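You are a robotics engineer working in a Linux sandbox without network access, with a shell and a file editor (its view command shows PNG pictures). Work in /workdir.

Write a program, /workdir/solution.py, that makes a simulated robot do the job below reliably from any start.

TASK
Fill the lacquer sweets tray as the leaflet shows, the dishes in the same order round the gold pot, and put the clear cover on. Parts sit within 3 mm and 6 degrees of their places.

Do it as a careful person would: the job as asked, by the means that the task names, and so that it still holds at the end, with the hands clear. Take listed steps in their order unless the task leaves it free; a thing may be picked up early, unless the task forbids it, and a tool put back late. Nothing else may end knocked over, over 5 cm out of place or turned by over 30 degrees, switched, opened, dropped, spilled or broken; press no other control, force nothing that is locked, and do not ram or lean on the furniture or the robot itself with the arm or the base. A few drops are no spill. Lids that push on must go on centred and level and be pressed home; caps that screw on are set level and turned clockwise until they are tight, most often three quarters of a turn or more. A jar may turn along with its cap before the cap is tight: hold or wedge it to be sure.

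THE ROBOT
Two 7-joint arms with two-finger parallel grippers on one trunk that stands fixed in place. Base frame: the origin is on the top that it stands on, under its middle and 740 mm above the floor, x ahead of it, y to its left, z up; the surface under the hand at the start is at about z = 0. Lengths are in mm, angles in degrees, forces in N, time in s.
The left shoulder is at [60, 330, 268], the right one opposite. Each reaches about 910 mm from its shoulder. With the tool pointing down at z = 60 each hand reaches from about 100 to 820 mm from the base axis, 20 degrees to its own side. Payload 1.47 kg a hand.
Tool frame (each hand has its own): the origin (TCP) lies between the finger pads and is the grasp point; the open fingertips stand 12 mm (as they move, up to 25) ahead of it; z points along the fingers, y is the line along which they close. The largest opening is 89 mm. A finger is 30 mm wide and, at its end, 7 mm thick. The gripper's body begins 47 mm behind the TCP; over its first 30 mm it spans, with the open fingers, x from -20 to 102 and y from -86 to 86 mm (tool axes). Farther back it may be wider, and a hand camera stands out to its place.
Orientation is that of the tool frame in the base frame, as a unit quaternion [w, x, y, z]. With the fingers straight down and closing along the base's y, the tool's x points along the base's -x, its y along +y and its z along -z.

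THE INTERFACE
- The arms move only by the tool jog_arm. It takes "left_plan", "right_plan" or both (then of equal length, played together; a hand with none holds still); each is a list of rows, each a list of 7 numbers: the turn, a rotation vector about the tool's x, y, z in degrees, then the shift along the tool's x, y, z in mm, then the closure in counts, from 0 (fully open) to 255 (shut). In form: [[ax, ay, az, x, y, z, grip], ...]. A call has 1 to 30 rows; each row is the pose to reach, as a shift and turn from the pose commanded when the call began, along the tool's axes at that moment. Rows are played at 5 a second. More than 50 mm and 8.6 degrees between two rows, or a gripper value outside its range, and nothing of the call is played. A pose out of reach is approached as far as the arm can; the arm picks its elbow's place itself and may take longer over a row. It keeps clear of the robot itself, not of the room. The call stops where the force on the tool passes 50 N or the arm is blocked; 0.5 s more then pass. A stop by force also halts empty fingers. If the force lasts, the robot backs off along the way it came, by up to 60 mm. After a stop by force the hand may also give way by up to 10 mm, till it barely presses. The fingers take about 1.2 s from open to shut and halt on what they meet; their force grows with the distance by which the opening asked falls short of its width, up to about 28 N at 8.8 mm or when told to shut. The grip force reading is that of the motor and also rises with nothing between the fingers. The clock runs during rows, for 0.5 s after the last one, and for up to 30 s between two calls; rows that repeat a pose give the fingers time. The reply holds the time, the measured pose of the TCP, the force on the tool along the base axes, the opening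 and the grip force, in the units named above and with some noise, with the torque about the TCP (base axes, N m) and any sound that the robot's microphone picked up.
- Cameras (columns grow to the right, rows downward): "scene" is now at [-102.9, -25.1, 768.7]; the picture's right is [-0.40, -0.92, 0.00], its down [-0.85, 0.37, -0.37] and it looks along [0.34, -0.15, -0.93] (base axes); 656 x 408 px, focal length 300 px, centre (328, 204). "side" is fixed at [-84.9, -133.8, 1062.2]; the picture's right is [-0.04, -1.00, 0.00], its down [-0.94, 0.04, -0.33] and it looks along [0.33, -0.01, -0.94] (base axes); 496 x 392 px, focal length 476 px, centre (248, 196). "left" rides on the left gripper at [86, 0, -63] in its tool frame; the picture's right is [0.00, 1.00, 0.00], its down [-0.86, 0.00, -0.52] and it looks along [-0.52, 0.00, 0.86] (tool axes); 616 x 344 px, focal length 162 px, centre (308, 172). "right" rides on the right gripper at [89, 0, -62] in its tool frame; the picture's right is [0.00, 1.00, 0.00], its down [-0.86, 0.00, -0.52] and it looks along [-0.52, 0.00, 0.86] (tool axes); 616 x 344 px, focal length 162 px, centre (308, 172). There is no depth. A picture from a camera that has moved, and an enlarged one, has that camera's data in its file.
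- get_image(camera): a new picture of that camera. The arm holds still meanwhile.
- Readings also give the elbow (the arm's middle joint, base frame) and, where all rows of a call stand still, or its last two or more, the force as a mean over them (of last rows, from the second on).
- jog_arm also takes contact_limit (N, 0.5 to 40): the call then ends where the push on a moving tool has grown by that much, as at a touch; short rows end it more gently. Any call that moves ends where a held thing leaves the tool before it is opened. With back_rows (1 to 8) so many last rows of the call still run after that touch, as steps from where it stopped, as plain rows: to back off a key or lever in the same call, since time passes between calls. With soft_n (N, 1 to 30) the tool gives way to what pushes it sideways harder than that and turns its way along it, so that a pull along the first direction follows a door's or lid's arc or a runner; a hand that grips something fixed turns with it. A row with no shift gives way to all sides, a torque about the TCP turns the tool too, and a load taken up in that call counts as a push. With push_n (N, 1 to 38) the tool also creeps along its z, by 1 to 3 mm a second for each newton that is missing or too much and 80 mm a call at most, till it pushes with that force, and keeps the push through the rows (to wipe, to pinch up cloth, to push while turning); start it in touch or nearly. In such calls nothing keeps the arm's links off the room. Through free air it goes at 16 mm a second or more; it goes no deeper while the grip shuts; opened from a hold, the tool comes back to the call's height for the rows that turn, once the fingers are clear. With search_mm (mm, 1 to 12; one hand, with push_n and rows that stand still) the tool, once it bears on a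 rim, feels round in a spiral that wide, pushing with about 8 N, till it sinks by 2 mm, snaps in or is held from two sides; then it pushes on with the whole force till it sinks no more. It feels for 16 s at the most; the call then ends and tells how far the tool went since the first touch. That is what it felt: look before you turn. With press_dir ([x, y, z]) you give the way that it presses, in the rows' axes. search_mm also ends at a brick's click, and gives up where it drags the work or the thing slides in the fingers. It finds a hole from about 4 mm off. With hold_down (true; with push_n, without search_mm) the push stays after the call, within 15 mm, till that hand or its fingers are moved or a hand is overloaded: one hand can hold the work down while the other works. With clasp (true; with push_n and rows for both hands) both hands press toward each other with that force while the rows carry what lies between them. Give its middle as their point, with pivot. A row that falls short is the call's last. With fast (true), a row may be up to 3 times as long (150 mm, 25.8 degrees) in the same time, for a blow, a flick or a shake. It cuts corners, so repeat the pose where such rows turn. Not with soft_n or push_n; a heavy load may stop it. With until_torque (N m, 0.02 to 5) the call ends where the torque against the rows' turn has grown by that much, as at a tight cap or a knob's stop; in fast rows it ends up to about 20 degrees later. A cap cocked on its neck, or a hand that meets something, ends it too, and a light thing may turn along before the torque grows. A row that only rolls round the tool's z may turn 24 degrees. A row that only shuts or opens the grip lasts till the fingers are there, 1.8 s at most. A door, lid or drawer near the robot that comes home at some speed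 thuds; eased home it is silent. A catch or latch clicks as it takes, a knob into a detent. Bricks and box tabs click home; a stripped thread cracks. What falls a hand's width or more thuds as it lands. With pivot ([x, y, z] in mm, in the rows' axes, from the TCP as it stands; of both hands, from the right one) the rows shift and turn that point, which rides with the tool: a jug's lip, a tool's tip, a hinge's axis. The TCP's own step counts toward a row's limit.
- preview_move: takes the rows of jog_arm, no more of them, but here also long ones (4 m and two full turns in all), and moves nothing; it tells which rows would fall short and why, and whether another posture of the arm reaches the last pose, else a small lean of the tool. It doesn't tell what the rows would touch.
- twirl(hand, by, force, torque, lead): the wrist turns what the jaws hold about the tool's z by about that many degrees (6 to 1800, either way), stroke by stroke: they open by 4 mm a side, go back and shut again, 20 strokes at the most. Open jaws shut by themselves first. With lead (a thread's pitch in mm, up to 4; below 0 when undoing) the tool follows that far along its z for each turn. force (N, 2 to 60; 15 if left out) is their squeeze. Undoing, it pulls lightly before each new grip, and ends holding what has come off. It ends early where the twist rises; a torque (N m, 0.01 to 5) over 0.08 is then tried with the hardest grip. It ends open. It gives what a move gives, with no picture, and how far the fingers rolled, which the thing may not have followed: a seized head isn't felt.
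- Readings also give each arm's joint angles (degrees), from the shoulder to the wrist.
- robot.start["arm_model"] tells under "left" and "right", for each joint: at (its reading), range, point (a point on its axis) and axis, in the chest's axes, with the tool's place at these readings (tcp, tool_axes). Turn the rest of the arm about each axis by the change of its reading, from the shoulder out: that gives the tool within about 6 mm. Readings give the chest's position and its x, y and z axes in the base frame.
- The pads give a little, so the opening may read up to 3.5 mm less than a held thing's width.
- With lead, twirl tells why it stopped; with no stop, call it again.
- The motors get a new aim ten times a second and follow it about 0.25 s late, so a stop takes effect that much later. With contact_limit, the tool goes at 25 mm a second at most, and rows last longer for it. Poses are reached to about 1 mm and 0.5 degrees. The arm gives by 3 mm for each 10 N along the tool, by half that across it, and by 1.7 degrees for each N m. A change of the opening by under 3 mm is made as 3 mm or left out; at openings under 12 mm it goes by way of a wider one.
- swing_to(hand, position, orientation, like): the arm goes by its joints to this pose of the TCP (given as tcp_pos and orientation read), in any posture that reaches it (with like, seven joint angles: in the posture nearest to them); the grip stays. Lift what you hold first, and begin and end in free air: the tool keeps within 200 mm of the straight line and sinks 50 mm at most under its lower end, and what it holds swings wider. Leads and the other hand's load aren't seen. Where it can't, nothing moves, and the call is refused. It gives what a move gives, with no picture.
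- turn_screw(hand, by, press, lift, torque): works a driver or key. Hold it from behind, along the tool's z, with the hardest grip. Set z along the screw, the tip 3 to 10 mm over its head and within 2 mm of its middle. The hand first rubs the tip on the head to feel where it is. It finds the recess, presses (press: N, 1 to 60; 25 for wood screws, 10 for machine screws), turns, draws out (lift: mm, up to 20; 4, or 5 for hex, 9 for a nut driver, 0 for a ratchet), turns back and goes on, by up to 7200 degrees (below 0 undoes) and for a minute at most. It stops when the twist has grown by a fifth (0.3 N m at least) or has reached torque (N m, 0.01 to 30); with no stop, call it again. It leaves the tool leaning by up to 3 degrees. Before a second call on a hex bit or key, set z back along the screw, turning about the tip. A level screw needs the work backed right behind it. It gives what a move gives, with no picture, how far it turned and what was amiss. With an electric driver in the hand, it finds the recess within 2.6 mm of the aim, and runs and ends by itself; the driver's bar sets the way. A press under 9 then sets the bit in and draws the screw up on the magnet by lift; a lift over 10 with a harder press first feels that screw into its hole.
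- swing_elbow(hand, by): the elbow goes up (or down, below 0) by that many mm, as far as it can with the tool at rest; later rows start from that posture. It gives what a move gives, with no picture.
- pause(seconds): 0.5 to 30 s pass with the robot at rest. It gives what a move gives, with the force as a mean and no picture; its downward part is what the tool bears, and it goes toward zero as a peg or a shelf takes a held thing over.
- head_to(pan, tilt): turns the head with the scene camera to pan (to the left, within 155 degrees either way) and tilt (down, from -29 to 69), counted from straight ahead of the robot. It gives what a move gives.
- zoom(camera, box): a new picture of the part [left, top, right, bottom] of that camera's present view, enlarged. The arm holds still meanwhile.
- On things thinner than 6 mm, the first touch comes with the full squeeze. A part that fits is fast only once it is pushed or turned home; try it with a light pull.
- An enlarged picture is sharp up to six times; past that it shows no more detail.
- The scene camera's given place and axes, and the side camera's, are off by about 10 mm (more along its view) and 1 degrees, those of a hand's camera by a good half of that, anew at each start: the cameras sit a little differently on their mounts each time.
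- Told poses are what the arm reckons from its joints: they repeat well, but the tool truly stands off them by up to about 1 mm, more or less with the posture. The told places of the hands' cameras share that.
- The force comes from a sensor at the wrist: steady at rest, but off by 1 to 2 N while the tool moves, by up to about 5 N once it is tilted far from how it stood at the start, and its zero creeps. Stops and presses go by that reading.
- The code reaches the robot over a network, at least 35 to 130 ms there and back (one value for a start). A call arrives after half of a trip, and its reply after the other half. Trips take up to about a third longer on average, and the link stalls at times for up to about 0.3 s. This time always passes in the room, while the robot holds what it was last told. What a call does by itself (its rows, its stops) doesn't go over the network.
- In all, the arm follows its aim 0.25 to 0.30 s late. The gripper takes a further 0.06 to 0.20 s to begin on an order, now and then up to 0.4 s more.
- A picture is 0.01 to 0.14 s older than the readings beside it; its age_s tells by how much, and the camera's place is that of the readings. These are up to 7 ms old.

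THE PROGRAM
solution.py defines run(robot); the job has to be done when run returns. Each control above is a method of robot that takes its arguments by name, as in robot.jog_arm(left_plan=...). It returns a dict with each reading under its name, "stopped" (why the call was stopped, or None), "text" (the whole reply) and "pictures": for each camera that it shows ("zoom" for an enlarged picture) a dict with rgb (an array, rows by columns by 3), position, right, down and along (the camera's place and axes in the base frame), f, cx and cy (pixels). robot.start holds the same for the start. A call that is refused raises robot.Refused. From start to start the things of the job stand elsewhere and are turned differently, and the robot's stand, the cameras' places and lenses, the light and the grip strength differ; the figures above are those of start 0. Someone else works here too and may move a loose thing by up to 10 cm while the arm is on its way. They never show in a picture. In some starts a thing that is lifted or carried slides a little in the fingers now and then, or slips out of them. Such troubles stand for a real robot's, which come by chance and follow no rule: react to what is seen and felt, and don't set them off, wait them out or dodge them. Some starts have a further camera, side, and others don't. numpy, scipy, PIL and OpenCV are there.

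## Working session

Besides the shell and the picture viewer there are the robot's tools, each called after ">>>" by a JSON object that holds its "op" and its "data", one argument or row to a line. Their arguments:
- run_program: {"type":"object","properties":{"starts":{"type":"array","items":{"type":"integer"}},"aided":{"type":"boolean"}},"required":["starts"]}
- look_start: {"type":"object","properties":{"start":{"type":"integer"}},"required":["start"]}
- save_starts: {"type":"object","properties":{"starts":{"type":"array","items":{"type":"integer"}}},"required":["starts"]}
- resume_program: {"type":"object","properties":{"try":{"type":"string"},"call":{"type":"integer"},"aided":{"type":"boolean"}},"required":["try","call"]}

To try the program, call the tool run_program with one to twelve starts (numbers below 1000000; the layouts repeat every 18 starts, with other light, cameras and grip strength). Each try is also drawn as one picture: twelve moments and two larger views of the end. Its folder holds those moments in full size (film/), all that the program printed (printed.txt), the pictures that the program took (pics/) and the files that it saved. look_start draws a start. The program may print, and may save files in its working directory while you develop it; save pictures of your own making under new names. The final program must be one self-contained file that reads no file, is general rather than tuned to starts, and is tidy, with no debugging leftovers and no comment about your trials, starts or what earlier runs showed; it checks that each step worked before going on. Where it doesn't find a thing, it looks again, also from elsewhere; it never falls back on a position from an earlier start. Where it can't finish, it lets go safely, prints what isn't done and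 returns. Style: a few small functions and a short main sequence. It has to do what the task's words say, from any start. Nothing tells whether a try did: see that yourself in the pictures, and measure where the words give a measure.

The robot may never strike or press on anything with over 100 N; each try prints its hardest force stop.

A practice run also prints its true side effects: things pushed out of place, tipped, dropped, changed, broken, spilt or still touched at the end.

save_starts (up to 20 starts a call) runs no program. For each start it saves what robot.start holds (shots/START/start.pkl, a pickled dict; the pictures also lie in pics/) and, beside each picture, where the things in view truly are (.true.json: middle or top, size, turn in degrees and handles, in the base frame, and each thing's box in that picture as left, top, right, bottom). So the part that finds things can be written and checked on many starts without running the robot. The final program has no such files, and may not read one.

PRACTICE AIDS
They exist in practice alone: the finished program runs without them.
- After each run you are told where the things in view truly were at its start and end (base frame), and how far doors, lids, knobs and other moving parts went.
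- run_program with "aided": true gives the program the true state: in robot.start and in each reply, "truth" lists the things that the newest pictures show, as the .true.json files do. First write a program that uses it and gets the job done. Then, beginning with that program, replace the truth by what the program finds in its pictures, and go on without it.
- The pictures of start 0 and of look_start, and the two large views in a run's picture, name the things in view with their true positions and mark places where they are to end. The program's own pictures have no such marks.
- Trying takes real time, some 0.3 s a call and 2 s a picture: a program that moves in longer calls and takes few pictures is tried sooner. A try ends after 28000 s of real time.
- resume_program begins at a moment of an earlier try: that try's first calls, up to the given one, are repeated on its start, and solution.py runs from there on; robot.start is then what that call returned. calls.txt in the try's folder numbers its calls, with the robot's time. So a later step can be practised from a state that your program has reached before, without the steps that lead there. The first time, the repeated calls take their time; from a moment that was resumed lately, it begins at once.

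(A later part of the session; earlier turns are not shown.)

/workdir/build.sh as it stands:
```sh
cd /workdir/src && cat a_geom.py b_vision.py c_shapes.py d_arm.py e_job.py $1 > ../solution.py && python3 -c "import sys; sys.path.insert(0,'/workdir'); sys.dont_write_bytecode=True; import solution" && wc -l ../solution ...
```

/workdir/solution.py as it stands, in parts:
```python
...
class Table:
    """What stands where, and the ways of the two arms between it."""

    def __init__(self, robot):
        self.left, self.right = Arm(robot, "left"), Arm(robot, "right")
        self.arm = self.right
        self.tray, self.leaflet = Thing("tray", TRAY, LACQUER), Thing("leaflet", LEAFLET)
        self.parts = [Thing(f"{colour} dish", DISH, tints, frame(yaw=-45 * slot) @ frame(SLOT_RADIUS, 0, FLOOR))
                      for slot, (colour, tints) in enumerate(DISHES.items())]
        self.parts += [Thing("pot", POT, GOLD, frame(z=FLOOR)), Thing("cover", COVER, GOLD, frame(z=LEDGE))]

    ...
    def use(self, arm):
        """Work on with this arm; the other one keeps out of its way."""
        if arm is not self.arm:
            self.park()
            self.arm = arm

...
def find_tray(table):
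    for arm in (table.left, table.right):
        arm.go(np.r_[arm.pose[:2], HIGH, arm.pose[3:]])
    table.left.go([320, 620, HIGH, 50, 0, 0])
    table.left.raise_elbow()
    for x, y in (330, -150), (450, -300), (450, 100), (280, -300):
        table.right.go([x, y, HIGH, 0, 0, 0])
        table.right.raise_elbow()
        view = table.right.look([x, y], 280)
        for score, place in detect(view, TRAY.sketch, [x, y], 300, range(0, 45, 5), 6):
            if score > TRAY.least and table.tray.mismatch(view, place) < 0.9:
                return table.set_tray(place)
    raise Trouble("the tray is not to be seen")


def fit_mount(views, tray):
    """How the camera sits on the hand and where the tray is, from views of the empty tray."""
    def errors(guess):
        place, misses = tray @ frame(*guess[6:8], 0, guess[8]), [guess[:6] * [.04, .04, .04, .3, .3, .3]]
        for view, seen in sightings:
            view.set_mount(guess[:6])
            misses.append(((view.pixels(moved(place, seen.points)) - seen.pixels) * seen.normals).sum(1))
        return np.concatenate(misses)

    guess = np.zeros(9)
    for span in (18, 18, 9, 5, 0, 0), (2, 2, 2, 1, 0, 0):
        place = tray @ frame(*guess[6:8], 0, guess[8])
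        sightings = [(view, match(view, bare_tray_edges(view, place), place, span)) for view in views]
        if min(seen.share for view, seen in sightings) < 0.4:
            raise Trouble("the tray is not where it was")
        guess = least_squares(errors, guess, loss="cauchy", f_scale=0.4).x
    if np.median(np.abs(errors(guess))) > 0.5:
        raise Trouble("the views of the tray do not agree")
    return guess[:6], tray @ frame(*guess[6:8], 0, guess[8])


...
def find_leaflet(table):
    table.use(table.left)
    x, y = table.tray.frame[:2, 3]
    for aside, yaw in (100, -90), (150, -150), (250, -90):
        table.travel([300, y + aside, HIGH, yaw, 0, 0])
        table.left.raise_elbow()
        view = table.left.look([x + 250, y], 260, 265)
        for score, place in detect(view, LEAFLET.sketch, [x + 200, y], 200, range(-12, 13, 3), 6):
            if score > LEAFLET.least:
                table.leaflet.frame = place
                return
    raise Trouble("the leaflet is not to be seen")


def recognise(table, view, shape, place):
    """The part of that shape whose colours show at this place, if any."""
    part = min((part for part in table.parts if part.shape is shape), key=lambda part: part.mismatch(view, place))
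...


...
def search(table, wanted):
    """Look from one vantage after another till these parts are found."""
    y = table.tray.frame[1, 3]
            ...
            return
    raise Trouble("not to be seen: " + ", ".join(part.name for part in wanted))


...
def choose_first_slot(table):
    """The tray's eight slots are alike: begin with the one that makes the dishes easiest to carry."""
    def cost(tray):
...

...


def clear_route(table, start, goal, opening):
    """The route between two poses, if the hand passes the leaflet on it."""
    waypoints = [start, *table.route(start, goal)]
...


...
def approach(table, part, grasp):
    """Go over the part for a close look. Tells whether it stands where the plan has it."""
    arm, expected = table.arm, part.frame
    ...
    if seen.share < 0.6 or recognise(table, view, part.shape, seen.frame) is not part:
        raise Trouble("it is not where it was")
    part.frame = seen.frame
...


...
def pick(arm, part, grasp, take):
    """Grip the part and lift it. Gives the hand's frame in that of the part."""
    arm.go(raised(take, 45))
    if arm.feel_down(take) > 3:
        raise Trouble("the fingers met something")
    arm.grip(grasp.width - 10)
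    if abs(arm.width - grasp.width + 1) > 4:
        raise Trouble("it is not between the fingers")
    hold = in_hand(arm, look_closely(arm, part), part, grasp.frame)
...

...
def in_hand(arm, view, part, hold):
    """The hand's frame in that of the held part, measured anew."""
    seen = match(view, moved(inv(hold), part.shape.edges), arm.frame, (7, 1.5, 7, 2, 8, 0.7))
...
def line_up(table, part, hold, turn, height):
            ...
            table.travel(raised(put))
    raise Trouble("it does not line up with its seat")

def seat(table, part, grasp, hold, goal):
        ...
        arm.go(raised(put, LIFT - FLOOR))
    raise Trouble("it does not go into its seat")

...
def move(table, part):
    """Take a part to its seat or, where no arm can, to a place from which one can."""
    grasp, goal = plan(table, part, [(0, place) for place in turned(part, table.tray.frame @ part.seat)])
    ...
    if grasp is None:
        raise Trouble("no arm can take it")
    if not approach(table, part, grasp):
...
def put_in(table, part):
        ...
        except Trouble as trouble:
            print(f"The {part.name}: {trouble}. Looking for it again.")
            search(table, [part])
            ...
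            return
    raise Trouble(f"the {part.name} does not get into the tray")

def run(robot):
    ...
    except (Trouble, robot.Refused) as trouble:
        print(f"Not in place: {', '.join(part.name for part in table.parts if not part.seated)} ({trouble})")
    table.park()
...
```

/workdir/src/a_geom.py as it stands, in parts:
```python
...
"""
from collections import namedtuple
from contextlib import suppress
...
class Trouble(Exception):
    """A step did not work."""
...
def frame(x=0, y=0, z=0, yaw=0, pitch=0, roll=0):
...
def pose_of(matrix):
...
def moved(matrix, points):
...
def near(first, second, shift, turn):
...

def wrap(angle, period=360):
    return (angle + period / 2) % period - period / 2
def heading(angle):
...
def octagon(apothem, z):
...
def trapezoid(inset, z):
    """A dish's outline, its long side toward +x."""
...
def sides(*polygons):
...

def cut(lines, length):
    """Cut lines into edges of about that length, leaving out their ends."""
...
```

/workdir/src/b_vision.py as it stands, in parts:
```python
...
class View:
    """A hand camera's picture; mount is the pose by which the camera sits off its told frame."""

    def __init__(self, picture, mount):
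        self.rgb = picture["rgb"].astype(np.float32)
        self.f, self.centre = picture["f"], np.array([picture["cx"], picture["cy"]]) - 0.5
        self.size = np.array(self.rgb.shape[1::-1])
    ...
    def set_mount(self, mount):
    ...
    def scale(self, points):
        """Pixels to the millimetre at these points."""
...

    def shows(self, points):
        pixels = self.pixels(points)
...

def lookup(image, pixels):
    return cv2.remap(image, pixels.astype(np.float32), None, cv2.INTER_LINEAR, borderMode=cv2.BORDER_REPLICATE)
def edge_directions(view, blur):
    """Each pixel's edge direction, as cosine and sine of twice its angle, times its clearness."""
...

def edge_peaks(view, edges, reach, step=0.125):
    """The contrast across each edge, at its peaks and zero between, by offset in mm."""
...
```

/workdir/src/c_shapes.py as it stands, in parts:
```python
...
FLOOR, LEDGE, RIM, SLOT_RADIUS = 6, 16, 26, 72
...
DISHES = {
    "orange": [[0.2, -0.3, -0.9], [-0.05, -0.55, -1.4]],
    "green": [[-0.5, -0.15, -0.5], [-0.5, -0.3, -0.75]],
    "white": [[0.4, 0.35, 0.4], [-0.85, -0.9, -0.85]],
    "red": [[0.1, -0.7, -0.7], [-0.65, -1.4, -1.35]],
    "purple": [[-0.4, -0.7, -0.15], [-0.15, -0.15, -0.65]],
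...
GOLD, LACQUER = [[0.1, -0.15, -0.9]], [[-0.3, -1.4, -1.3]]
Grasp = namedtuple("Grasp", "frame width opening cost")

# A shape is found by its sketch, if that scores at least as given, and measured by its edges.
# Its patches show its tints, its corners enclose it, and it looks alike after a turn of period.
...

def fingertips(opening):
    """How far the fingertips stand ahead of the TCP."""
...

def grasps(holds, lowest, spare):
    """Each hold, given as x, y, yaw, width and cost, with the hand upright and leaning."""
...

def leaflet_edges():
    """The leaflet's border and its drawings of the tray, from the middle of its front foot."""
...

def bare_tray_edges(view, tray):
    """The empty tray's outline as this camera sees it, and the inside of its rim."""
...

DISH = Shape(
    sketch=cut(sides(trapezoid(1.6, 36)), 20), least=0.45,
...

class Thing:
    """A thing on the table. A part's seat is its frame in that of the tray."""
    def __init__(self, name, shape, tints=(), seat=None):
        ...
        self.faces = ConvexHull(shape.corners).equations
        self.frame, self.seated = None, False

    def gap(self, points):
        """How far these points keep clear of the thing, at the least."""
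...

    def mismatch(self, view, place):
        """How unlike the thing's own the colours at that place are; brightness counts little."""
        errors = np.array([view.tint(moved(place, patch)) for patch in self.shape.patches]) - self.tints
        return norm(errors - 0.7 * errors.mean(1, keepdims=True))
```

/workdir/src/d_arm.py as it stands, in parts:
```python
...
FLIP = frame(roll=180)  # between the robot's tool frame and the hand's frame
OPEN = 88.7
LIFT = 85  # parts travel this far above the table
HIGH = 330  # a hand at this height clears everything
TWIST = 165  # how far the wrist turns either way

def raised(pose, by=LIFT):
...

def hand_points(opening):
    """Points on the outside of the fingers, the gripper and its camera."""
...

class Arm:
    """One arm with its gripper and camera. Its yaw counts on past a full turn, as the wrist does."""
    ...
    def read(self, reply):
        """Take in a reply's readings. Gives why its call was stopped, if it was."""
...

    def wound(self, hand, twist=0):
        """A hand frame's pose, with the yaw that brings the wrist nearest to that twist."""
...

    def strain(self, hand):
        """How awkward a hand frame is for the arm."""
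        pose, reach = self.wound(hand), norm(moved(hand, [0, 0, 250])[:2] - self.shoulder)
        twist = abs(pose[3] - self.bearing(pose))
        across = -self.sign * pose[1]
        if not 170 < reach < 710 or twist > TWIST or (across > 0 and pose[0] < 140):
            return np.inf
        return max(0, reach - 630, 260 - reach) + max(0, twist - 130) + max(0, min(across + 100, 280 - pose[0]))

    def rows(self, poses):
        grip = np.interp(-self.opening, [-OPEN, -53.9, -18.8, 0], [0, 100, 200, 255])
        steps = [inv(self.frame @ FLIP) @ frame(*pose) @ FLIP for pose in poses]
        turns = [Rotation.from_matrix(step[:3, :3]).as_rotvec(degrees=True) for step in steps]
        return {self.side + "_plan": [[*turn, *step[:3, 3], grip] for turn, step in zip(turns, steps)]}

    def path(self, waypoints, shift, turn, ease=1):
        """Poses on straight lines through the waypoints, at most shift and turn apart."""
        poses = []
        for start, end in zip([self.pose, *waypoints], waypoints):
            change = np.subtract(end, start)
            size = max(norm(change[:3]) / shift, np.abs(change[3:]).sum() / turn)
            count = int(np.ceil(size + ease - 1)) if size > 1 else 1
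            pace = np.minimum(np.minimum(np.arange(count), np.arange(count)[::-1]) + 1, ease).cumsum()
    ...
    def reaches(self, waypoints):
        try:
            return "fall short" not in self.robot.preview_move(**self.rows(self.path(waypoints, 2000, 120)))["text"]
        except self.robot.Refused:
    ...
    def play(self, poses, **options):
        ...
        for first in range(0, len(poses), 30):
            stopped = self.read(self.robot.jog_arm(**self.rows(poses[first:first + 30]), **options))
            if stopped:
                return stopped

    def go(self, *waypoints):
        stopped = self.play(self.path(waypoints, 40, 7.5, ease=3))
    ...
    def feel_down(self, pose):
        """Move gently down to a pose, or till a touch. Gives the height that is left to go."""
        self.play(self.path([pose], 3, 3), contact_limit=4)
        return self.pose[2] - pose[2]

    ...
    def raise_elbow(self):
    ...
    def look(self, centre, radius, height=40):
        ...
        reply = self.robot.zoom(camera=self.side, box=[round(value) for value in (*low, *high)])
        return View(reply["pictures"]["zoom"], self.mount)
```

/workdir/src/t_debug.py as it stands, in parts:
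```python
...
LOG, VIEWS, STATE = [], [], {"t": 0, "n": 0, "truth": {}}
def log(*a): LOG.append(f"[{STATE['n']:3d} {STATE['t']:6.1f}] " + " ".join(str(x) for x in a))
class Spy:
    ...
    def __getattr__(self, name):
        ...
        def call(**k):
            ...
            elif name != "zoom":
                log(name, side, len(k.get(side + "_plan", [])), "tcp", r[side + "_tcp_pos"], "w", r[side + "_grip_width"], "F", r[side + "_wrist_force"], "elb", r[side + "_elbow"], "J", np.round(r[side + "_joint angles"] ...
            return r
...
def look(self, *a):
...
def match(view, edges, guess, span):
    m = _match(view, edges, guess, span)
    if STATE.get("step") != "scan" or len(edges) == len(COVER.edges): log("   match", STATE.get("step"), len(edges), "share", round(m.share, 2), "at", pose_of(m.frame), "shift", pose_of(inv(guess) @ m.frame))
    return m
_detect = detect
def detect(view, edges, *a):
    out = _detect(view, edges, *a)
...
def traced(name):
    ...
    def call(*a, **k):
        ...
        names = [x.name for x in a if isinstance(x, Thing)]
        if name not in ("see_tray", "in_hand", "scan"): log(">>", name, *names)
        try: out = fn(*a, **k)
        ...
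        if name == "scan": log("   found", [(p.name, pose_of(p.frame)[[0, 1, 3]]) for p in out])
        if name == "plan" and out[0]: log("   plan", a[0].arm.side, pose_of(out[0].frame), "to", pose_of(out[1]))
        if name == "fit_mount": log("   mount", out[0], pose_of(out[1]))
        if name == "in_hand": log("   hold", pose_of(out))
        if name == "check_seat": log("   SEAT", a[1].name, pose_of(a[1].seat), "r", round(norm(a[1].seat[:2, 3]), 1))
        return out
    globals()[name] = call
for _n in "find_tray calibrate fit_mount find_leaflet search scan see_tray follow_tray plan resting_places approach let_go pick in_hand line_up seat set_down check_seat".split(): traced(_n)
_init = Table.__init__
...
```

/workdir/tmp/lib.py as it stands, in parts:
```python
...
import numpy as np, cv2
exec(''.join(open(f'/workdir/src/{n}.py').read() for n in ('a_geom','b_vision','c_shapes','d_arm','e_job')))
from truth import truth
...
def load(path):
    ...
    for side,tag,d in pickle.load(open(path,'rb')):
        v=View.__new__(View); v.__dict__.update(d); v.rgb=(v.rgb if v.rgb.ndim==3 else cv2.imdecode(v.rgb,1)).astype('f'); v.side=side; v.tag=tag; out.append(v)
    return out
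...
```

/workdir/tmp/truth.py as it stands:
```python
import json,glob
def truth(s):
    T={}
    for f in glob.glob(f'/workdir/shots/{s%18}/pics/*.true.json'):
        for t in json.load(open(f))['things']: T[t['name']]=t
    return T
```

```bash
cd /workdir; cp -r src src_v1; python3 - <<'E'
def sub(path, old, new, count=1):
    s=open(path).read(); assert s.count(old)>=1, (path, old); open(path,'w').write(s.replace(old,new,count))
def between(path, a, b, new):
    s=open(path).read(); i=s.index(a); j=s.index(b,i) if b else len(s); open(path,'w').write(s[:i]+new+s[j:])
A,B,C,D,E=[f'/workdir/src/{n}.py' for n in ('a_geom','b_vision','c_shapes','d_arm','e_job')]
sub(A,'''def wrap(''','''def tilt(matrix):
    return np.degrees(np.arccos(min(1, matrix[2, 2])))


def wrap(''')
sub(A,'''def cut(''','''def wireframe(*polygons):
    """The sides of polygons that stand above one another, and the lines between their corners."""
    return np.concatenate([sides(*polygons), *[np.stack(pair, 1) for pair in zip(polygons, polygons[1:])]])


def cut(''')
sub(B,'''    def __init__(self, picture, mount):
        self.rgb = picture["rgb"].astype(np.float32)
''','''    def __init__(self, picture, mount, fingers=()):
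        self.rgb, self.fingers = picture["rgb"].astype(np.float32), fingers
''')
between(B,"    def shows(","def lookup",'''    def shows(self, points, solids=()):
        """Which points are in the picture, and neither behind a finger nor behind one of these convex solids."""
        pixels = self.pixels(points)
        shown = ((pixels > 2) & (pixels < self.size - 3)).all(-1)
        for corners in (*self.fingers, *solids):
            faces = ConvexHull(corners).equations
            slope = (self.eye - points) @ faces[:, :3].T
            crossing = -(points @ faces[:, :3].T + faces[:, 3]) / slope
            shown &= np.where(slope > 0, crossing, 1).min(-1) - np.where(slope < 0, crossing, 0).max(-1) < 0.005
        return shown

    def sample(self, points, image):
        return lookup(image, self.pixels(points)[None])[0]

    def tint(self, rgb):
        """The logarithm of a colour, against that of the picture at large."""
        return np.log((rgb + 8) / (np.median(self.rgb[::4, ::4], (0, 1)) + 8))


def unlikeness(tints, others):
    """How far tints differ, where brightness counts little."""
    errors = np.subtract(tints, others)
    return norm(errors - 0.7 * errors.mean(-1, keepdims=True), axis=-1)


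''')
between(B,"def detect(","def edge_peaks",'''def agreement(view, field, starts, ends):
    """How well the picture's edge directions follow these edges."""
    first, last = view.pixels(starts), view.pixels(ends)
    dx, dy = np.moveaxis(last - first, -1, 0)
    found = lookup(field, (first + last) / 2)
    return (found[..., 0] * (dx * dx - dy * dy) + found[..., 1] * 2 * dx * dy) / (dx * dx + dy * dy + 1e-6)


def detect(view, edges, centre, reach, yaws, step=4):
    """Scores and rough frames of upright things with these edges within reach of centre, best first."""
    field = edge_directions(view, 0.6 * step * view.scale(np.r_[centre, 0]).clip(0.5, 5))
    offsets = np.arange(-reach, reach + 1, step)
    grid = np.dstack(np.meshgrid(offsets + centre[0], offsets + centre[1], 0))
    scores = np.array([sum(agreement(view, field, grid + start, grid + end) for start, end in moved(frame(yaw=yaw), edges))
                       for yaw in yaws])
    best, turn = scores.max(0) / len(edges), scores.argmax(0)
    peaks = map(tuple, np.argwhere((best == maximum_filter(best, 2 * (30 // step) + 1)) & (best > 0.05)))
    return [(best[at], frame(*grid[at], yaws[turn[at]])) for at in sorted(peaks, key=lambda at: -best[at])]


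def hunt(views, shape, tint, centre, reach):
    """Rough frames, best first, in which a thing of that tint may lie near centre, whichever way up."""
    return []


''')
between(C,"# A shape is found","def fingertips",'''# A shape is found by its sketch, if that scores at least as given, and measured by its edges; seated, it is
# checked by its crown. Its patches show its tints. Its corners enclose it, its body hides what is behind it.
# It looks alike after a turn of period.
Shape = namedtuple("Shape", "corners body period sketch least edges crown patches grasps", defaults=[()] * 4)


''')
between(C,"def grasps(","def leaflet_edges",'''def grasp_at(tips, width, cost=0, spare=12):
    return Grasp(tips @ frame(z=fingertips(width)), width, width + spare, cost)


def from_above(x, y, z, yaws, **jaws):
    """Grasps with the fingertips at that point, with the hand upright and leaning."""
    return [grasp_at(frame(x, y, z + 15 * np.sin(np.radians(abs(lean))), yaw, lean), **jaws)
            for yaw, lean in product(yaws, (0, 12, 20, -20))]


def dish_grasps():
    """Across the parallel sides or a corner, and for a fallen dish from below or across rim and foot."""
    grasps = from_above(0, 0, 23, (90, -90), width=54)
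    grasps += [grasp._replace(frame=frame(z=36, roll=180) @ grasp.frame) for grasp in grasps]
    for side in 1, -1:
        grasps += from_above(13.5, -5.6 * side, 20, (22.5 * side, 22.5 * side + 180), width=70.2, cost=250)
    for yaw, flip in product(np.arange(0, 360, 22.5), (90, -90)):
        tips = heading(yaw) * ((trapezoid(0, 0)[:, :2] @ heading(yaw)).max() - 20)
        grasps.append(grasp_at(frame(*tips, 18, yaw, 90) @ frame(yaw=flip), width=36, cost=50, spare=18))
    return grasps


''')
between(C,"DISH = Shape(","class Thing",'''def dish_shape():
    rings = trapezoid(0, 0), trapezoid(0, 36)
    edges = cut(np.r_[wireframe(*rings), sides(trapezoid(3.2, 36))], 14)
    patches = cut(sides(trapezoid(1.6, 36)), 4)[:, 0], cut(sides(trapezoid(9, 30), trapezoid(14, 30)), 2)[:, 0]
    return Shape(np.vstack(rings), np.vstack(rings), 360, cut(sides(trapezoid(1.6, 36)), 20), 0.45,
                 edges, edges, patches, dish_grasps())


def pot_shape():
    rings = octagon(39.7, 0), octagon(40, 28.5), octagon(30, 33.7)
    edges = cut(wireframe(*rings), 12)
    return Shape(np.vstack([*rings, octagon(10, 55)]), np.vstack(rings), 45, cut(sides(*rings[1:]), 30), 0.4,
                 edges, edges, [np.r_[octagon(24, 33.7), octagon(35, 31)]],
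                 from_above(0, 0, 37, range(0, 360, 45), width=20, spare=25))


def cover_shape():
    knob = octagon(12, 51), octagon(12, 72)
    return Shape(np.vstack([octagon(108, 0), octagon(108, 50), octagon(12, 74)]), np.vstack(knob), 45,
                 cut(sides(octagon(108.3, 3), octagon(11.5, 73)), 45), 0.25,
                 cut(sides(octagon(108.3, 1), octagon(108.3, 5.5), octagon(10.5, 74)), 25),
                 cut(np.r_[sides(octagon(10.5, 74)), wireframe(*knob)[8:]], 12), [octagon(5, 74)],
                 from_above(0, 0, 54, range(0, 360, 45), width=24, spare=25))


def tray_shape():
    corners = np.r_[octagon(109, 0), octagon(109, LEDGE), octagon(102.4, RIM)]
    sketch = cut(np.r_[sides(octagon(107, 20)), np.stack([octagon(44, 16), octagon(95, 16)], 1)], 50)
    return Shape(corners, corners, 45, sketch, 0.35, patches=[np.r_[octagon(60, FLOOR), octagon(80, FLOOR)]])


def leaflet_shape():
    """A leaning card, known by its border and its drawings of the tray; its frame is on its front foot."""
    corners = np.array([[x, y, z] for x, z in ((0, 0), (0, 8), (149, 266), (193, 0)) for y in (-212, 212)])
    drawings = [octagon(1, 0) * [high, wide, 0] + [up, left, 0] for up, left, high, wide in
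                ((186, 136, 45, 50), (184, 1, 41, 46), (47, 136, 39, 43), (63, 1, 52, 57), (63, -134, 51, 51))]
    border = np.array([[0, -211, 0], [297, -211, 0], [297, 211, 0], [0, 211, 0]])
    return Shape(corners, corners, 360, moved(frame(z=7, pitch=-60), cut(sides(border, *drawings), 70)), 0.3)


DISH, POT, COVER, TRAY, LEAFLET = dish_shape(), pot_shape(), cover_shape(), tray_shape(), leaflet_shape()


def measure(view, shape, guess, span, others=(), edges=None, pivot=frame()):
    """A thing's frame within span of guess, counted about pivot, and the share of its edges that shows there.

    Edges behind its own body or behind the other solids do not count.
    """
    edges = shape.edges if edges is None else edges
    edges = edges[view.shows(moved(guess, edges), [moved(guess, shape.body), *others]).all(1)]
    seen = match(view, moved(inv(pivot), edges), guess @ pivot, span)
    return seen.frame @ inv(pivot), seen.share


''')
between(C,"def leaflet_edges","def bare_tray_edges","")
between(C,"    def mismatch(",None,'''    def mismatch(self, view, place):
        """How unlike the thing's own the colours at that place are."""
        colours = np.array([np.median(view.sample(moved(place, patch), view.rgb), 0) for patch in self.shape.patches])
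        return norm(unlikeness(view.tint(colours), self.tints))
''')
between(D,"def hand_points(","class Arm",'''def backed(pose, by):
    """The pose of a hand drawn back along its fingers."""
    return np.r_[moved(frame(*pose), [0, 0, by]), pose[3:]]


def finger(opening, side):
    half, tip = opening / 2, -fingertips(opening)
    rows = (half, tip), (half + 7, tip), (half + 11, tip + 13), (half + 20, tip + 37), (half + 42, 47), (half, 47)
    return np.array([(x, side * y, z) for y, z in rows for x in (-15, -7, 0, 7, 15)])


def hand_points(opening):
    """Points on the outside of the fingers, the gripper, its camera and the wrist."""
    rows = (20, 112, 40, 47), (20, 112, 0, 47), (-45, 112, 40, 100), (-45, 45, 45, 200), (-60, 60, 60, 280)
    body = [(x, side * y, z) for *span, y, z in rows for x in np.linspace(*span, 5) for side in (1, -1)]
    return np.r_[finger(opening, 1), finger(opening, -1), body]


''')
between(D,"    def strain(","    def path(",'''    def strain(self, hand):
        """How awkward a hand frame is for the arm."""
        pose, wrist = self.wound(hand), moved(hand, [0, 0, 250])[:2]
        reach, twist = norm(wrist - self.shoulder), abs(pose[3] - self.bearing(pose))
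        across = -self.sign * pose[1]
        if not 170 < reach < 710 or twist > TWIST or tilt(hand) > 62 or (across > 0 and pose[0] < 140):
            return np.inf
        crowding = max(0, min(across + 100, 280 - pose[0]), 2 * (240 - norm(wrist - self.shoulder * [1, -1])))
        return max(0, reach - 630, 260 - reach) + max(0, twist - 130) + 3 * tilt(hand) + crowding

    def rows(self, poses):
        """The poses as a plan for the robot, with turns that count on past half a round."""
        grip = np.interp(-self.opening, [-OPEN, -53.9, -18.8, 0], [0, 100, 200, 255])
        rows, last = [], np.zeros(3)
        for pose in poses:
            step = inv(self.frame @ FLIP) @ frame(*pose) @ FLIP
            turn = Rotation.from_matrix(step[:3, :3]).as_rotvec(degrees=True)
            last = turn - 360 * turn / norm(turn) if norm(turn - last) > 180 else turn
            rows.append([*last, *step[:3, 3], grip])
        return {self.side + "_plan": rows}

''')
sub(D,"self.path(waypoints, 2000, 120)","self.path(waypoints, 200, 60)")
sub(D,'''Gives the height that is left to go."""''','''Gives the way that is left to go."""''')
sub(D,"return self.pose[2] - pose[2]","return norm(self.pose[:3] - pose[:3])")
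sub(D,'''        return View(reply["pictures"]["zoom"], self.mount)''','''        fingers = [moved(self.frame, finger(self.width + 2, side)) for side in (1, -1)]
        return View(reply["pictures"]["zoom"], self.mount, fingers)''')
E
cat > src/e_job.py <<'E'


# ---------------------------------------------------------------- the table

class Table:
    """What stands where, and the ways of the two arms between it."""

    def __init__(self, robot):
        self.left, self.right = Arm(robot, "left"), Arm(robot, "right")
        self.arm = self.left
        self.tray, self.leaflet = Thing("tray", TRAY, LACQUER), Thing("leaflet", LEAFLET)
        self.parts = [Thing(f"{colour} dish", DISH, tints, frame(yaw=-45 * slot) @ frame(SLOT_RADIUS, 0, FLOOR))
                      for slot, (colour, tints) in enumerate(DISHES.items())]
        self.parts += [Thing("pot", POT, GOLD, frame(z=FLOOR)), Thing("cover", COVER, GOLD, frame(z=LEDGE))]
        self.centre = np.array([LANE, 0])  # of the work: the tray's middle, once that is known

    def things(self, but=None):
        return [thing for thing in (self.tray, self.leaflet, *self.parts) if thing is not but and thing.frame is not None]

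    def solids(self, but=None):
        return [moved(thing.frame, thing.shape.body) for thing in self.things(but)]

    def room(self, points, but=None):
        """How far these points keep clear of the things and of the table's top."""
        return min(points[..., 2].min() - 4, *[thing.gap(points) for thing in self.things(but)])

    def set_tray(self, place):
        self.tray.frame, self.centre = place, place[:2, 3]
        for part in self.parts:
            if part.seated:
                part.frame = place @ part.seat

    def in_lane(self, spot):
        """The nearest spot in the lane between the arms' bases and the leaflet, where the hand may turn."""
        return np.r_[np.clip(spot[0], LANE, max(LANE, self.centre[0])), spot[1:]]

    def route(self, start, goal):
        first, last = self.in_lane(start), self.in_lane(goal)
        lane = np.linspace(first, last, 2 + int(norm(last[:2] - first[:2]) // 250))
        for pose in lane:
            pose[3] = np.clip(pose[3], self.arm.bearing(pose) - TWIST, self.arm.bearing(pose) + TWIST)
        return [*lane, np.array(goal, float)]

    def travel(self, goal):
        start = raised(self.arm.pose, max(0, 120 - self.arm.pose[2]))
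        self.arm.go(start, *self.route(start, goal))

    def rest(self, x, y, z, yaw):
        """Go there with the hand upright and the elbow high."""
        self.travel([x, y, z, yaw, 0, 0])
        self.arm.raise_elbow()

    def park(self):
        if self.arm is self.left:
            self.rest(320, 620, HIGH, 50)
        else:
            self.rest(320, self.centre[1] - 400, HIGH, 0)

    def use(self, arm):
        """Work on with this arm; the other one keeps out of its way."""
        if arm is not self.arm:
            self.park()
            self.arm = arm

    def circle(self, centre, radius, heights):
        """Views of a spot from four sides."""
        arm, views = self.arm, []
        way = self.in_lane(centre) - arm.shoulder
        spot = arm.shoulder + way * min(1, 610 / norm(way))
        bearing = arm.bearing(spot)
        for twist, aside, height in zip((-135, -45, 45, 135), (50, -30, -50, 30), heights):
            self.travel([*(spot + aside * heading(bearing + 90)), height, bearing + twist, 0, 0])
            views.append(arm.look(centre, radius))
        return views


# ---------------------------------------------------------------- finding things

def find_tray(table):
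    for x, y in (330, -150), (450, -200), (450, 100), (300, 100):
        table.rest(x, y, HIGH, 0)
        view = table.arm.look([x, y], 280)
        for score, place in detect(view, TRAY.sketch, [x, y], 300, range(0, 45, 5), 6):
            if score > TRAY.least and table.tray.mismatch(view, place) < 0.9:
                return table.set_tray(place)
    raise Trouble("the tray is not to be seen")


def fit_mount(views, tray):
    """How the camera sits on the hand and where the tray is, if these views of the empty tray agree."""
    def errors(guess):
        place, misses = tray @ frame(*guess[6:8], 0, guess[8]), [guess[:6] * [.04, .04, .04, .3, .3, .3]]
        for view, seen in sightings:
            view.set_mount(guess[:6])
            misses.append(((view.pixels(moved(place, seen.points)) - seen.pixels) * seen.normals).sum(1))
        return np.concatenate(misses)

    guess = np.zeros(9)
    for span in (18, 18, 9, 5, 0, 0), (2, 2, 2, 1, 0, 0):
        place = tray @ frame(*guess[6:8], 0, guess[8])
        sightings = [(view, match(view, bare_tray_edges(view, place), place, span)) for view in views]
        if min(seen.share for view, seen in sightings) < 0.4:
            return None
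        guess = least_squares(errors, guess, loss="cauchy", f_scale=0.4).x
    return (guess[:6], tray @ frame(*guess[6:8], 0, guess[8])) if np.median(np.abs(errors(guess))) < 0.5 else None


def calibrate(table, arm):
    """Find the tray, and learn from it how this hand's camera sits."""
    table.use(arm)
    for _ in range(3):
        find_tray(table)
        fit = fit_mount(table.circle(table.centre, 135, (250, 140, 250, 140)), table.tray.frame)
        if fit:
            arm.mount = fit[0]
            return table.set_tray(fit[1])
    raise Trouble("the views of the tray do not agree")


def find_leaflet(table):
    table.use(table.left)
    x, y = table.centre
    for aside, yaw in (100, -90), (150, -150), (250, -90):
        table.rest(300, y + aside, HIGH, yaw)
        view = table.left.look([x + 250, y], 260, 265)
        for score, place in detect(view, LEAFLET.sketch, [x + 200, y], 200, range(-12, 13, 3), 6):
            if score > LEAFLET.least:
                table.leaflet.frame = place
                return
    raise Trouble("the leaflet is not to be seen")


def recognise(table, view, shape, place):
    """The part of that shape whose colours show at this place, if any."""
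    part = min((part for part in table.parts if part.shape is shape), key=lambda part: part.mismatch(view, place))
    return part if part.mismatch(view, place) < 0.7 else None


def scan(table, view, centre):
    """Note the loose parts that stand upright on the table in this view, and give them."""
    found = []
    for shape in DISH, POT, COVER:
        for score, rough in detect(view, shape.sketch, centre, 270, range(0, shape.period, 9))[:16]:
            if score > shape.least and min(table.tray.gap(rough[:3, 3]), table.leaflet.gap(rough[:3, 3])) > 10:
                place, share = measure(view, shape, rough, (4, 4, 0, 7, 0, 0))
                part = recognise(table, view, shape, place)
                if share > 0.7 and part and not part.seated and part not in found:
                    part.frame = place
                    found.append(part)
    return found


def search(table, wanted):
    """Look from one vantage after another till these parts are found."""
    y = table.centre[1]
    vantages = [(300, min(y + 330, 200), 0), (520, y + 330, 0), (330, y - 300, 0), (280, y + 520, 0),
                (600, y + 420, -60), (480, y - 330, 0), (280, y + 60, 0), (280, y - 380, 60)]
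    for *spot, yaw in vantages:
        table.use(table.left if spot[1] > y else table.right)
        table.arm.opening = OPEN
        table.rest(*spot, HIGH, yaw)
        centre = spot - 90 * heading(yaw)
        found = scan(table, table.arm.look(centre, 230), centre)
        wanted = [part for part in wanted if part not in found]
        if not wanted:
            return
    raise Trouble("not to be seen: " + ", ".join(part.name for part in wanted))


def see_tray(table, view):
    """Measure the tray anew, by its own edges and those of the dishes in it. Tells whether it was there."""
    dishes = [moved(part.seat, DISH.edges) for part in table.parts if part.seated and part.shape is DISH]
    edges = np.concatenate([bare_tray_edges(view, table.tray.frame), *dishes])
    place, share = measure(view, TRAY, table.tray.frame, (6, 6, 0, 4, 0, 0), table.solids(table.tray), edges)
    if share > 0.55:
        table.set_tray(place)
    return share > 0.55


def follow_tray(table):
    """Find a tray that has been moved, from high above its old place."""
    arm, yaw = table.arm, pose_of(table.tray.frame)[3]
    table.travel([*arm.pose[:2], 250, *arm.pose[3:]])
    rims = [moved(part.seat, DISH.sketch[::2]) for part in table.parts if part.seated and part.shape is DISH]
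    found = detect(arm.look(table.centre, 240), np.concatenate([TRAY.sketch, *rims]), table.centre, 130,
                   yaw + np.arange(-21, 22, 3))
    if not found or found[0][0] < 0.2:
        raise Trouble("the tray is not to be seen")
    table.set_tray(found[0][1])


def in_seat(table, view, part):
    """Tells, and notes, whether the part shows in its seat."""
    seat = table.tray.frame @ part.seat
    place, share = measure(view, part.shape, seat, (1.5, 1.5, 0, 2, 0, 0), table.solids(part), part.shape.crown)
    if share > 0.7 and near(place, seat, 2.5, 4):
        part.frame, part.seat, part.seated = place, inv(table.tray.frame) @ place, True
    return part.seated


def find_fallen(table, views, part, centre):
    """Tells, and notes, whether the part lies near centre in these views, whichever way up."""
    return False


def find_again(table, part):
    """Look for a part round the hand: in its seat, standing or fallen; then all over the table."""
    centre, table.arm.opening = table.arm.pose[:2], OPEN
    views = table.circle(centre, 190, [230] * 4)
    if not (any(in_seat(table, view, part) or part in scan(table, view, centre) for view in views)
            or find_fallen(table, views, part, centre)):
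        search(table, [part])


# ---------------------------------------------------------------- planning

def turned(thing, place):
    """The frames in which a thing looks as it does in this one."""
    return [place @ frame(yaw=yaw) for yaw in range(0, 360, thing.shape.period)]


def hand_cost(table, arm, part, place, grasp):
    """How awkward and how cramped it is for a hand to hold the part at that place."""
    hand = place @ grasp.frame
    strain = arm.strain(hand)
    if strain == np.inf:
        return strain
    points = moved(hand, hand_points(grasp.opening))
    room, leaflet = table.room(points, but=part), table.leaflet.gap(points)
    if room < 1 or leaflet < 3:
        return np.inf
    return strain + 100 / room + 1000 / leaflet + 0.1 * norm(moved(hand, [100, 0, 0])[:2] - table.centre)


def transfer_cost(table, part, start, tray):
    """The least cost at which one arm takes a part from start to its seat by an upright grasp."""
    return min(hand_cost(table, arm, part, start, grasp)
               + min(arm.strain(place @ grasp.frame) for place in turned(part, tray @ part.seat))
               for arm in (table.left, table.right) for grasp in part.shape.grasps
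               if grasp.cost == 0 and tilt(grasp.frame) < 1)


def choose_first_slot(table):
    """The tray's eight slots are alike: begin with the one that makes the dishes easiest to carry."""
    def cost(tray):
        return sum(min(500, transfer_cost(table, part, part.frame, tray)) for part in table.parts[:8])

    table.set_tray(min(turned(table.tray, table.tray.frame), key=cost))


def clear_route(table, start, goal, opening):
    """The route between two poses, if the hand passes the leaflet on it."""
    waypoints = [start, *table.route(start, goal)]
    poses = np.concatenate([np.linspace(*leg, 8) for leg in zip(waypoints, waypoints[1:])])
    points = np.array([moved(frame(*pose), hand_points(opening)) for pose in poses])
    return waypoints[1:] if table.leaflet.gap(points) > 3 else None


def feasible(table, part, grasp, goal):
    """Whether the working arm can fetch the part with this grasp and take it to the goal."""
    arm = table.arm
    take, put = arm.wound(part.frame @ grasp.frame), arm.wound(goal @ grasp.frame)
    there = clear_route(table, arm.pose, raised(take), grasp.opening)
    on = clear_route(table, raised(take), raised(put), grasp.opening)
    return there and on and arm.reaches([*there, take, raised(take), *on, put])


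def plan(table, part, goals):
    """The best grasp and goal, of these with their costs, that an arm can manage; that arm is put to work."""
    options = {table.left: [], table.right: []}
    for arm, (number, grasp) in product(options, enumerate(part.shape.grasps)):
        cost = hand_cost(table, arm, part, part.frame, grasp) + grasp.cost
        cost += 40 * (arm is not table.arm) + 100 * part.failures[arm, number]
        if cost < np.inf:
            ends = [(cost + extra + hand_cost(table, arm, part, goal, grasp), number, goal) for extra, goal in goals]
            options[arm] += sorted((end for end in ends if end[0] < np.inf), key=lambda end: end[0])[:3]
    for arm in sorted(filter(options.get, options), key=lambda arm: min(option[0] for option in options[arm])):
        table.use(arm)
        spot = table.in_lane(part.frame[:2, 3])
        spot[1] = arm.sign * max(arm.sign * spot[1], -100)
        table.rest(*spot, 200, arm.bearing(spot))
        for _, number, goal in sorted(options[arm], key=lambda option: option[0])[:30]:
            if feasible(table, part, part.shape.grasps[number], goal):
                return number, goal
    return None, None


def free_places(table, part):
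    """Free places on the table, with their costs, from which a part can be taken to its seat."""
    x, y = table.centre
    table.use(table.left)
    table.rest(330, y + 150, HIGH, 0)
    view = table.arm.look([300, y + 150], 260)
    clutter = norm(edge_directions(view, 1.5), axis=2)
    disc = np.concatenate([octagon(share * part.shape.corners[:, :2].max(), 1) for share in (0.3, 0.7, 1.1, 1.4)])
    places = []
    for spot in product(range(150, 520, 25), np.arange(y - 100, y + 400, 25)):
        points = disc + [*spot, 0]
        room, edginess = min(thing.gap(points) for thing in table.things(part)), view.sample(points, clutter).mean()
        if room > 5 and edginess < 0.1 and view.shows(points).all():
            places += [(1000 / room + 1000 * edginess + transfer_cost(table, part, place, table.tray.frame), place)
                       for place in (frame(*spot, 0, yaw) for yaw in range(0, part.shape.period, 60))]
    return sorted((place for place in places if place[0] < np.inf), key=lambda place: place[0])[:60]


def resting_goals(table, part):
    """Ways to set a part down: upright, on an edge from which it falls upright, or from its head onto a side."""
    places = free_places(table, part)
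    angles = [angle for angle in (35, 110) if angle < tilt(part.frame) - 20]
    for (cost, place), angle, side in product(places[:], angles, (0, 112.5, 180, 247.5)):
        goal = place @ frame(yaw=side, pitch=angle) @ frame(yaw=-side)
        goal[2, 3] -= moved(goal, part.shape.corners)[:, 2].min()
        places.append((cost + 5 * angle, goal))
    return places


# ---------------------------------------------------------------- handling parts

def look_closely(arm, part):
    return arm.look(part.frame[:2, 3], part.shape.corners[:, 0].max() + 35, part.frame[2, 3] + 55)


def approach(table, part, grasp):
    """Go over the part for a close look. Tells whether it stands where the plan has it."""
    arm, expected = table.arm, part.frame
    arm.opening = grasp.opening
    table.travel(raised(arm.wound(expected @ grasp.frame)))
    view, level = look_closely(arm, part), tilt(expected) < 0.1
    span = (9, 9, 0, 8, 0, 0) if level else (4, 4, 4, 4, 4, 4)
    place, share = measure(view, part.shape, expected, span, table.solids(part))
    if share < 0.6 or (level and recognise(table, view, part.shape, place) is not part):
        raise Trouble("it is not where it was")
    part.frame = place
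    return near(expected, place, 7, 8)


def in_hand(table, view, part, hold):
    """The hand's frame in that of the held part, measured anew."""
    hand = table.arm.frame
    part.frame, share = measure(view, part.shape, hand @ inv(hold), (7, 1.5, 7, 2, 8, 0.7), table.solids(part), pivot=hold)
    if share < 0.55:
        raise Trouble("it has slid in the fingers")
    return inv(part.frame) @ hand


def pick(table, part, grasp, take):
    """Grip the part and lift it. Gives the hand's frame in that of the part."""
    arm = table.arm
    arm.go(backed(take, 45))
    if arm.feel_down(take) > 3:
        raise Trouble("the fingers met something")
    arm.grip(grasp.width - 10)
    if abs(arm.width - grasp.width + 1) > 4:
        raise Trouble("it is not between the fingers")
    hold = in_hand(table, look_closely(arm, part), part, grasp.frame)
    arm.go(raised(take))
    return hold


def release(arm, grasp):
    arm.grip(max(grasp.opening, min(OPEN, arm.width + 10)))
    clear = backed(arm.pose, 40)
    arm.go(clear, raised(clear, 45))


def put_back(table, grasp, take):
    """Set what is still held down where it was taken, and draw the hand away."""
    arm = table.arm
    if arm.opening < grasp.width - 5 < arm.width and not near(arm.frame, frame(*take), 10, 10):
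        arm.go(raised(arm.pose, max(0, take[2] + LIFT - arm.pose[2])))
        table.travel(raised(take))
        arm.feel_down(raised(take, -2))
    release(arm, grasp)


def line_up(table, part, hold, turn):
    """Bring the held part over its seat, by sight of both. Gives the hand's pose at the seat, and the hold."""
    arm = table.arm
    for _ in range(5):
        view = arm.look(table.centre, 135, 100)
        hold = in_hand(table, view, part, hold)
        there = see_tray(table, view)
        if not there:
            follow_tray(table)
        put = arm.wound(table.tray.frame @ part.seat @ turn @ hold, arm.twist())
        if not there:
            table.travel(raised(put))
        elif near(arm.frame, frame(*raised(put, 48)), 2.5, 2):
            return put, hold
        else:
            arm.go(raised(put, 48))
    raise Trouble("it does not line up with its seat")


def seat(table, part, grasp, hold, goal):
    arm, turn = table.arm, inv(table.tray.frame @ part.seat) @ goal
    table.travel(raised(arm.wound(goal @ grasp.frame), LIFT - FLOOR))
    for _ in range(3):
        put, hold = line_up(table, part, hold, turn)
        arm.go(raised(put, 42))
        if arm.feel_down(raised(put, -1.5)) < 4:
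            return
        arm.go(raised(put, LIFT - FLOOR))
    raise Trouble("it does not go into its seat")


def set_down(table, part, grasp, hold, goal):
    arm = table.arm
    put = arm.wound(goal @ grasp.frame)
    table.travel(raised(put))
    arm.go(raised(put, 45))
    arm.feel_down(raised(put, -3))


def carry(table, part, grasp, goal, deliver):
    """Pick the part up, deliver it to the goal and let it go."""
    take = table.arm.wound(part.frame @ grasp.frame, table.arm.twist())
    try:
        deliver(table, part, grasp, pick(table, part, grasp, take), goal)
    except Trouble:
        put_back(table, grasp, take)
        raise
    release(table.arm, grasp)
    part.frame = goal


def move(table, part):
    """Take a part to its seat or, where no arm can, to a place from which one can."""
    deliver = seat
    number, goal = plan(table, part, [(0, place) for place in turned(part, table.tray.frame @ part.seat)])
    if goal is None:
        deliver = set_down
        number, goal = plan(table, part, resting_goals(table, part))
    if goal is None:
        raise Trouble("no arm can take it")
    if approach(table, part, part.shape.grasps[number]):
        part.failures[table.arm, number] += 1
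        carry(table, part, part.shape.grasps[number], goal, deliver)
        if deliver is set_down:
            part.failures.clear()
            return find_again(table, part)
        view = table.arm.look(table.centre, 135, 60)
        if not (see_tray(table, view) and in_seat(table, view, part)):
            raise Trouble("it does not show in its seat")


def put_in(table, part):
    for _ in range(10):
        try:
            move(table, part)
        except Trouble as trouble:
            print(f"The {part.name}: {trouble}. Looking for it again.")
            find_again(table, part)
        if part.seated:
            return
    raise Trouble(f"the {part.name} does not get into the tray")


def run(robot):
    table = Table(robot)
    try:
        for arm in table.left, table.right:
            arm.go(raised(arm.pose, HIGH - arm.pose[2]))
        calibrate(table, table.right)
        calibrate(table, table.left)
        find_leaflet(table)
        search(table, table.parts)
        choose_first_slot(table)
        for part in table.parts:
            put_in(table, part)
    except Trouble as trouble:
        print(f"Not in place: {', '.join(part.name for part in table.parts if not part.seated)} ({trouble})")
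    with suppress(Trouble):
        table.arm.grip(OPEN)
        table.park()
E
python3 - <<'E'
def sub(path, old, new, count=1):
    s=open(path).read(); assert s.count(old)>=1, (path, old); open(path,'w').write(s.replace(old,new,count))
A,B,C,D,E=[f'/workdir/src/{n}.py' for n in ('a_geom','b_vision','c_shapes','d_arm','e_job')]
sub(A,"from collections import namedtuple","from collections import Counter, namedtuple")
sub(C,"        self.frame, self.seated = None, False\n","        self.frame, self.seated, self.failures = None, False, Counter()\n")
sub(D,"TWIST = 165","LANE = 280  # from this x on, a turning hand clears the arms' bases\nTWIST = 165")
sub(D,"    def wound(",'''    def twist(self):
        return self.pose[3] - self.bearing(self.pose)

    def wound(''')
sub(D,'''            stopped = self.read(self.robot.jog_arm(**self.rows(poses[first:first + 30]), **options))
''','''            try:
                stopped = self.read(self.robot.jog_arm(**self.rows(poses[first:first + 30]), **options))
            except self.robot.Refused as refusal:
                stopped = str(refusal)
''')
T='/workdir/src/t_debug.py'
sub(T,"find_tray calibrate fit_mount find_leaflet search scan see_tray follow_tray plan resting_places approach let_go pick in_hand line_up seat set_down check_seat","find_tray calibrate fit_mount find_leaflet search scan see_tray follow_tray plan free_places approach put_back pick in_hand line_up seat set_down in_seat find_again find_fallen move")
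sub(T,'''if name == "plan" and out[0]: log("   plan", a[0].arm.side, pose_of(out[0].frame), "to", pose_of(out[1]))''','''if name == "plan" and out[1] is not None: log("   plan", a[0].arm.side, out[0], "tilts", round(tilt(a[1].frame @ a[1].shape.grasps[out[0]].frame)), round(tilt(out[1] @ a[1].shape.grasps[out[0]].frame)), "from", pose_of(a[1].frame), "to", pose_of(out[1]))''')
sub(T,'''if name == "fit_mount": log''','''if name == "fit_mount" and out: log''')
sub(T,'''if name == "check_seat": log("   SEAT", a[1].name, pose_of(a[1].seat), "r", round(norm(a[1].seat[:2, 3]), 1))''','''if name == "in_seat" and out: log("   SEAT", a[2].name, pose_of(a[2].seat), "r", round(norm(a[2].seat[:2, 3]), 1))
        if name == "find_fallen": log("   FALLEN", out, a[2].name, pose_of(a[2].frame), "tilt", round(tilt(a[2].frame)))''')
sub(T,'''("see_tray", "in_hand", "scan")''','''("see_tray", "in_hand", "scan", "in_seat", "move")''')
sub(T,'''if STATE.get("step") != "scan" or len(edges) == len(COVER.edges): log''','''if STATE.get("step") not in ("scan", "find_fallen"): log''')
sub(T,'''or "heard" in l.lower()''','''or "heard" in l.lower() or "out of reach" in l''')
sub('/workdir/tmp/lib.py',"v=View.__new__(View); ","v=View.__new__(View); v.fingers=(); ")
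E
sh build.sh t_debug.py
```

```text
1055 ../solution.py
```

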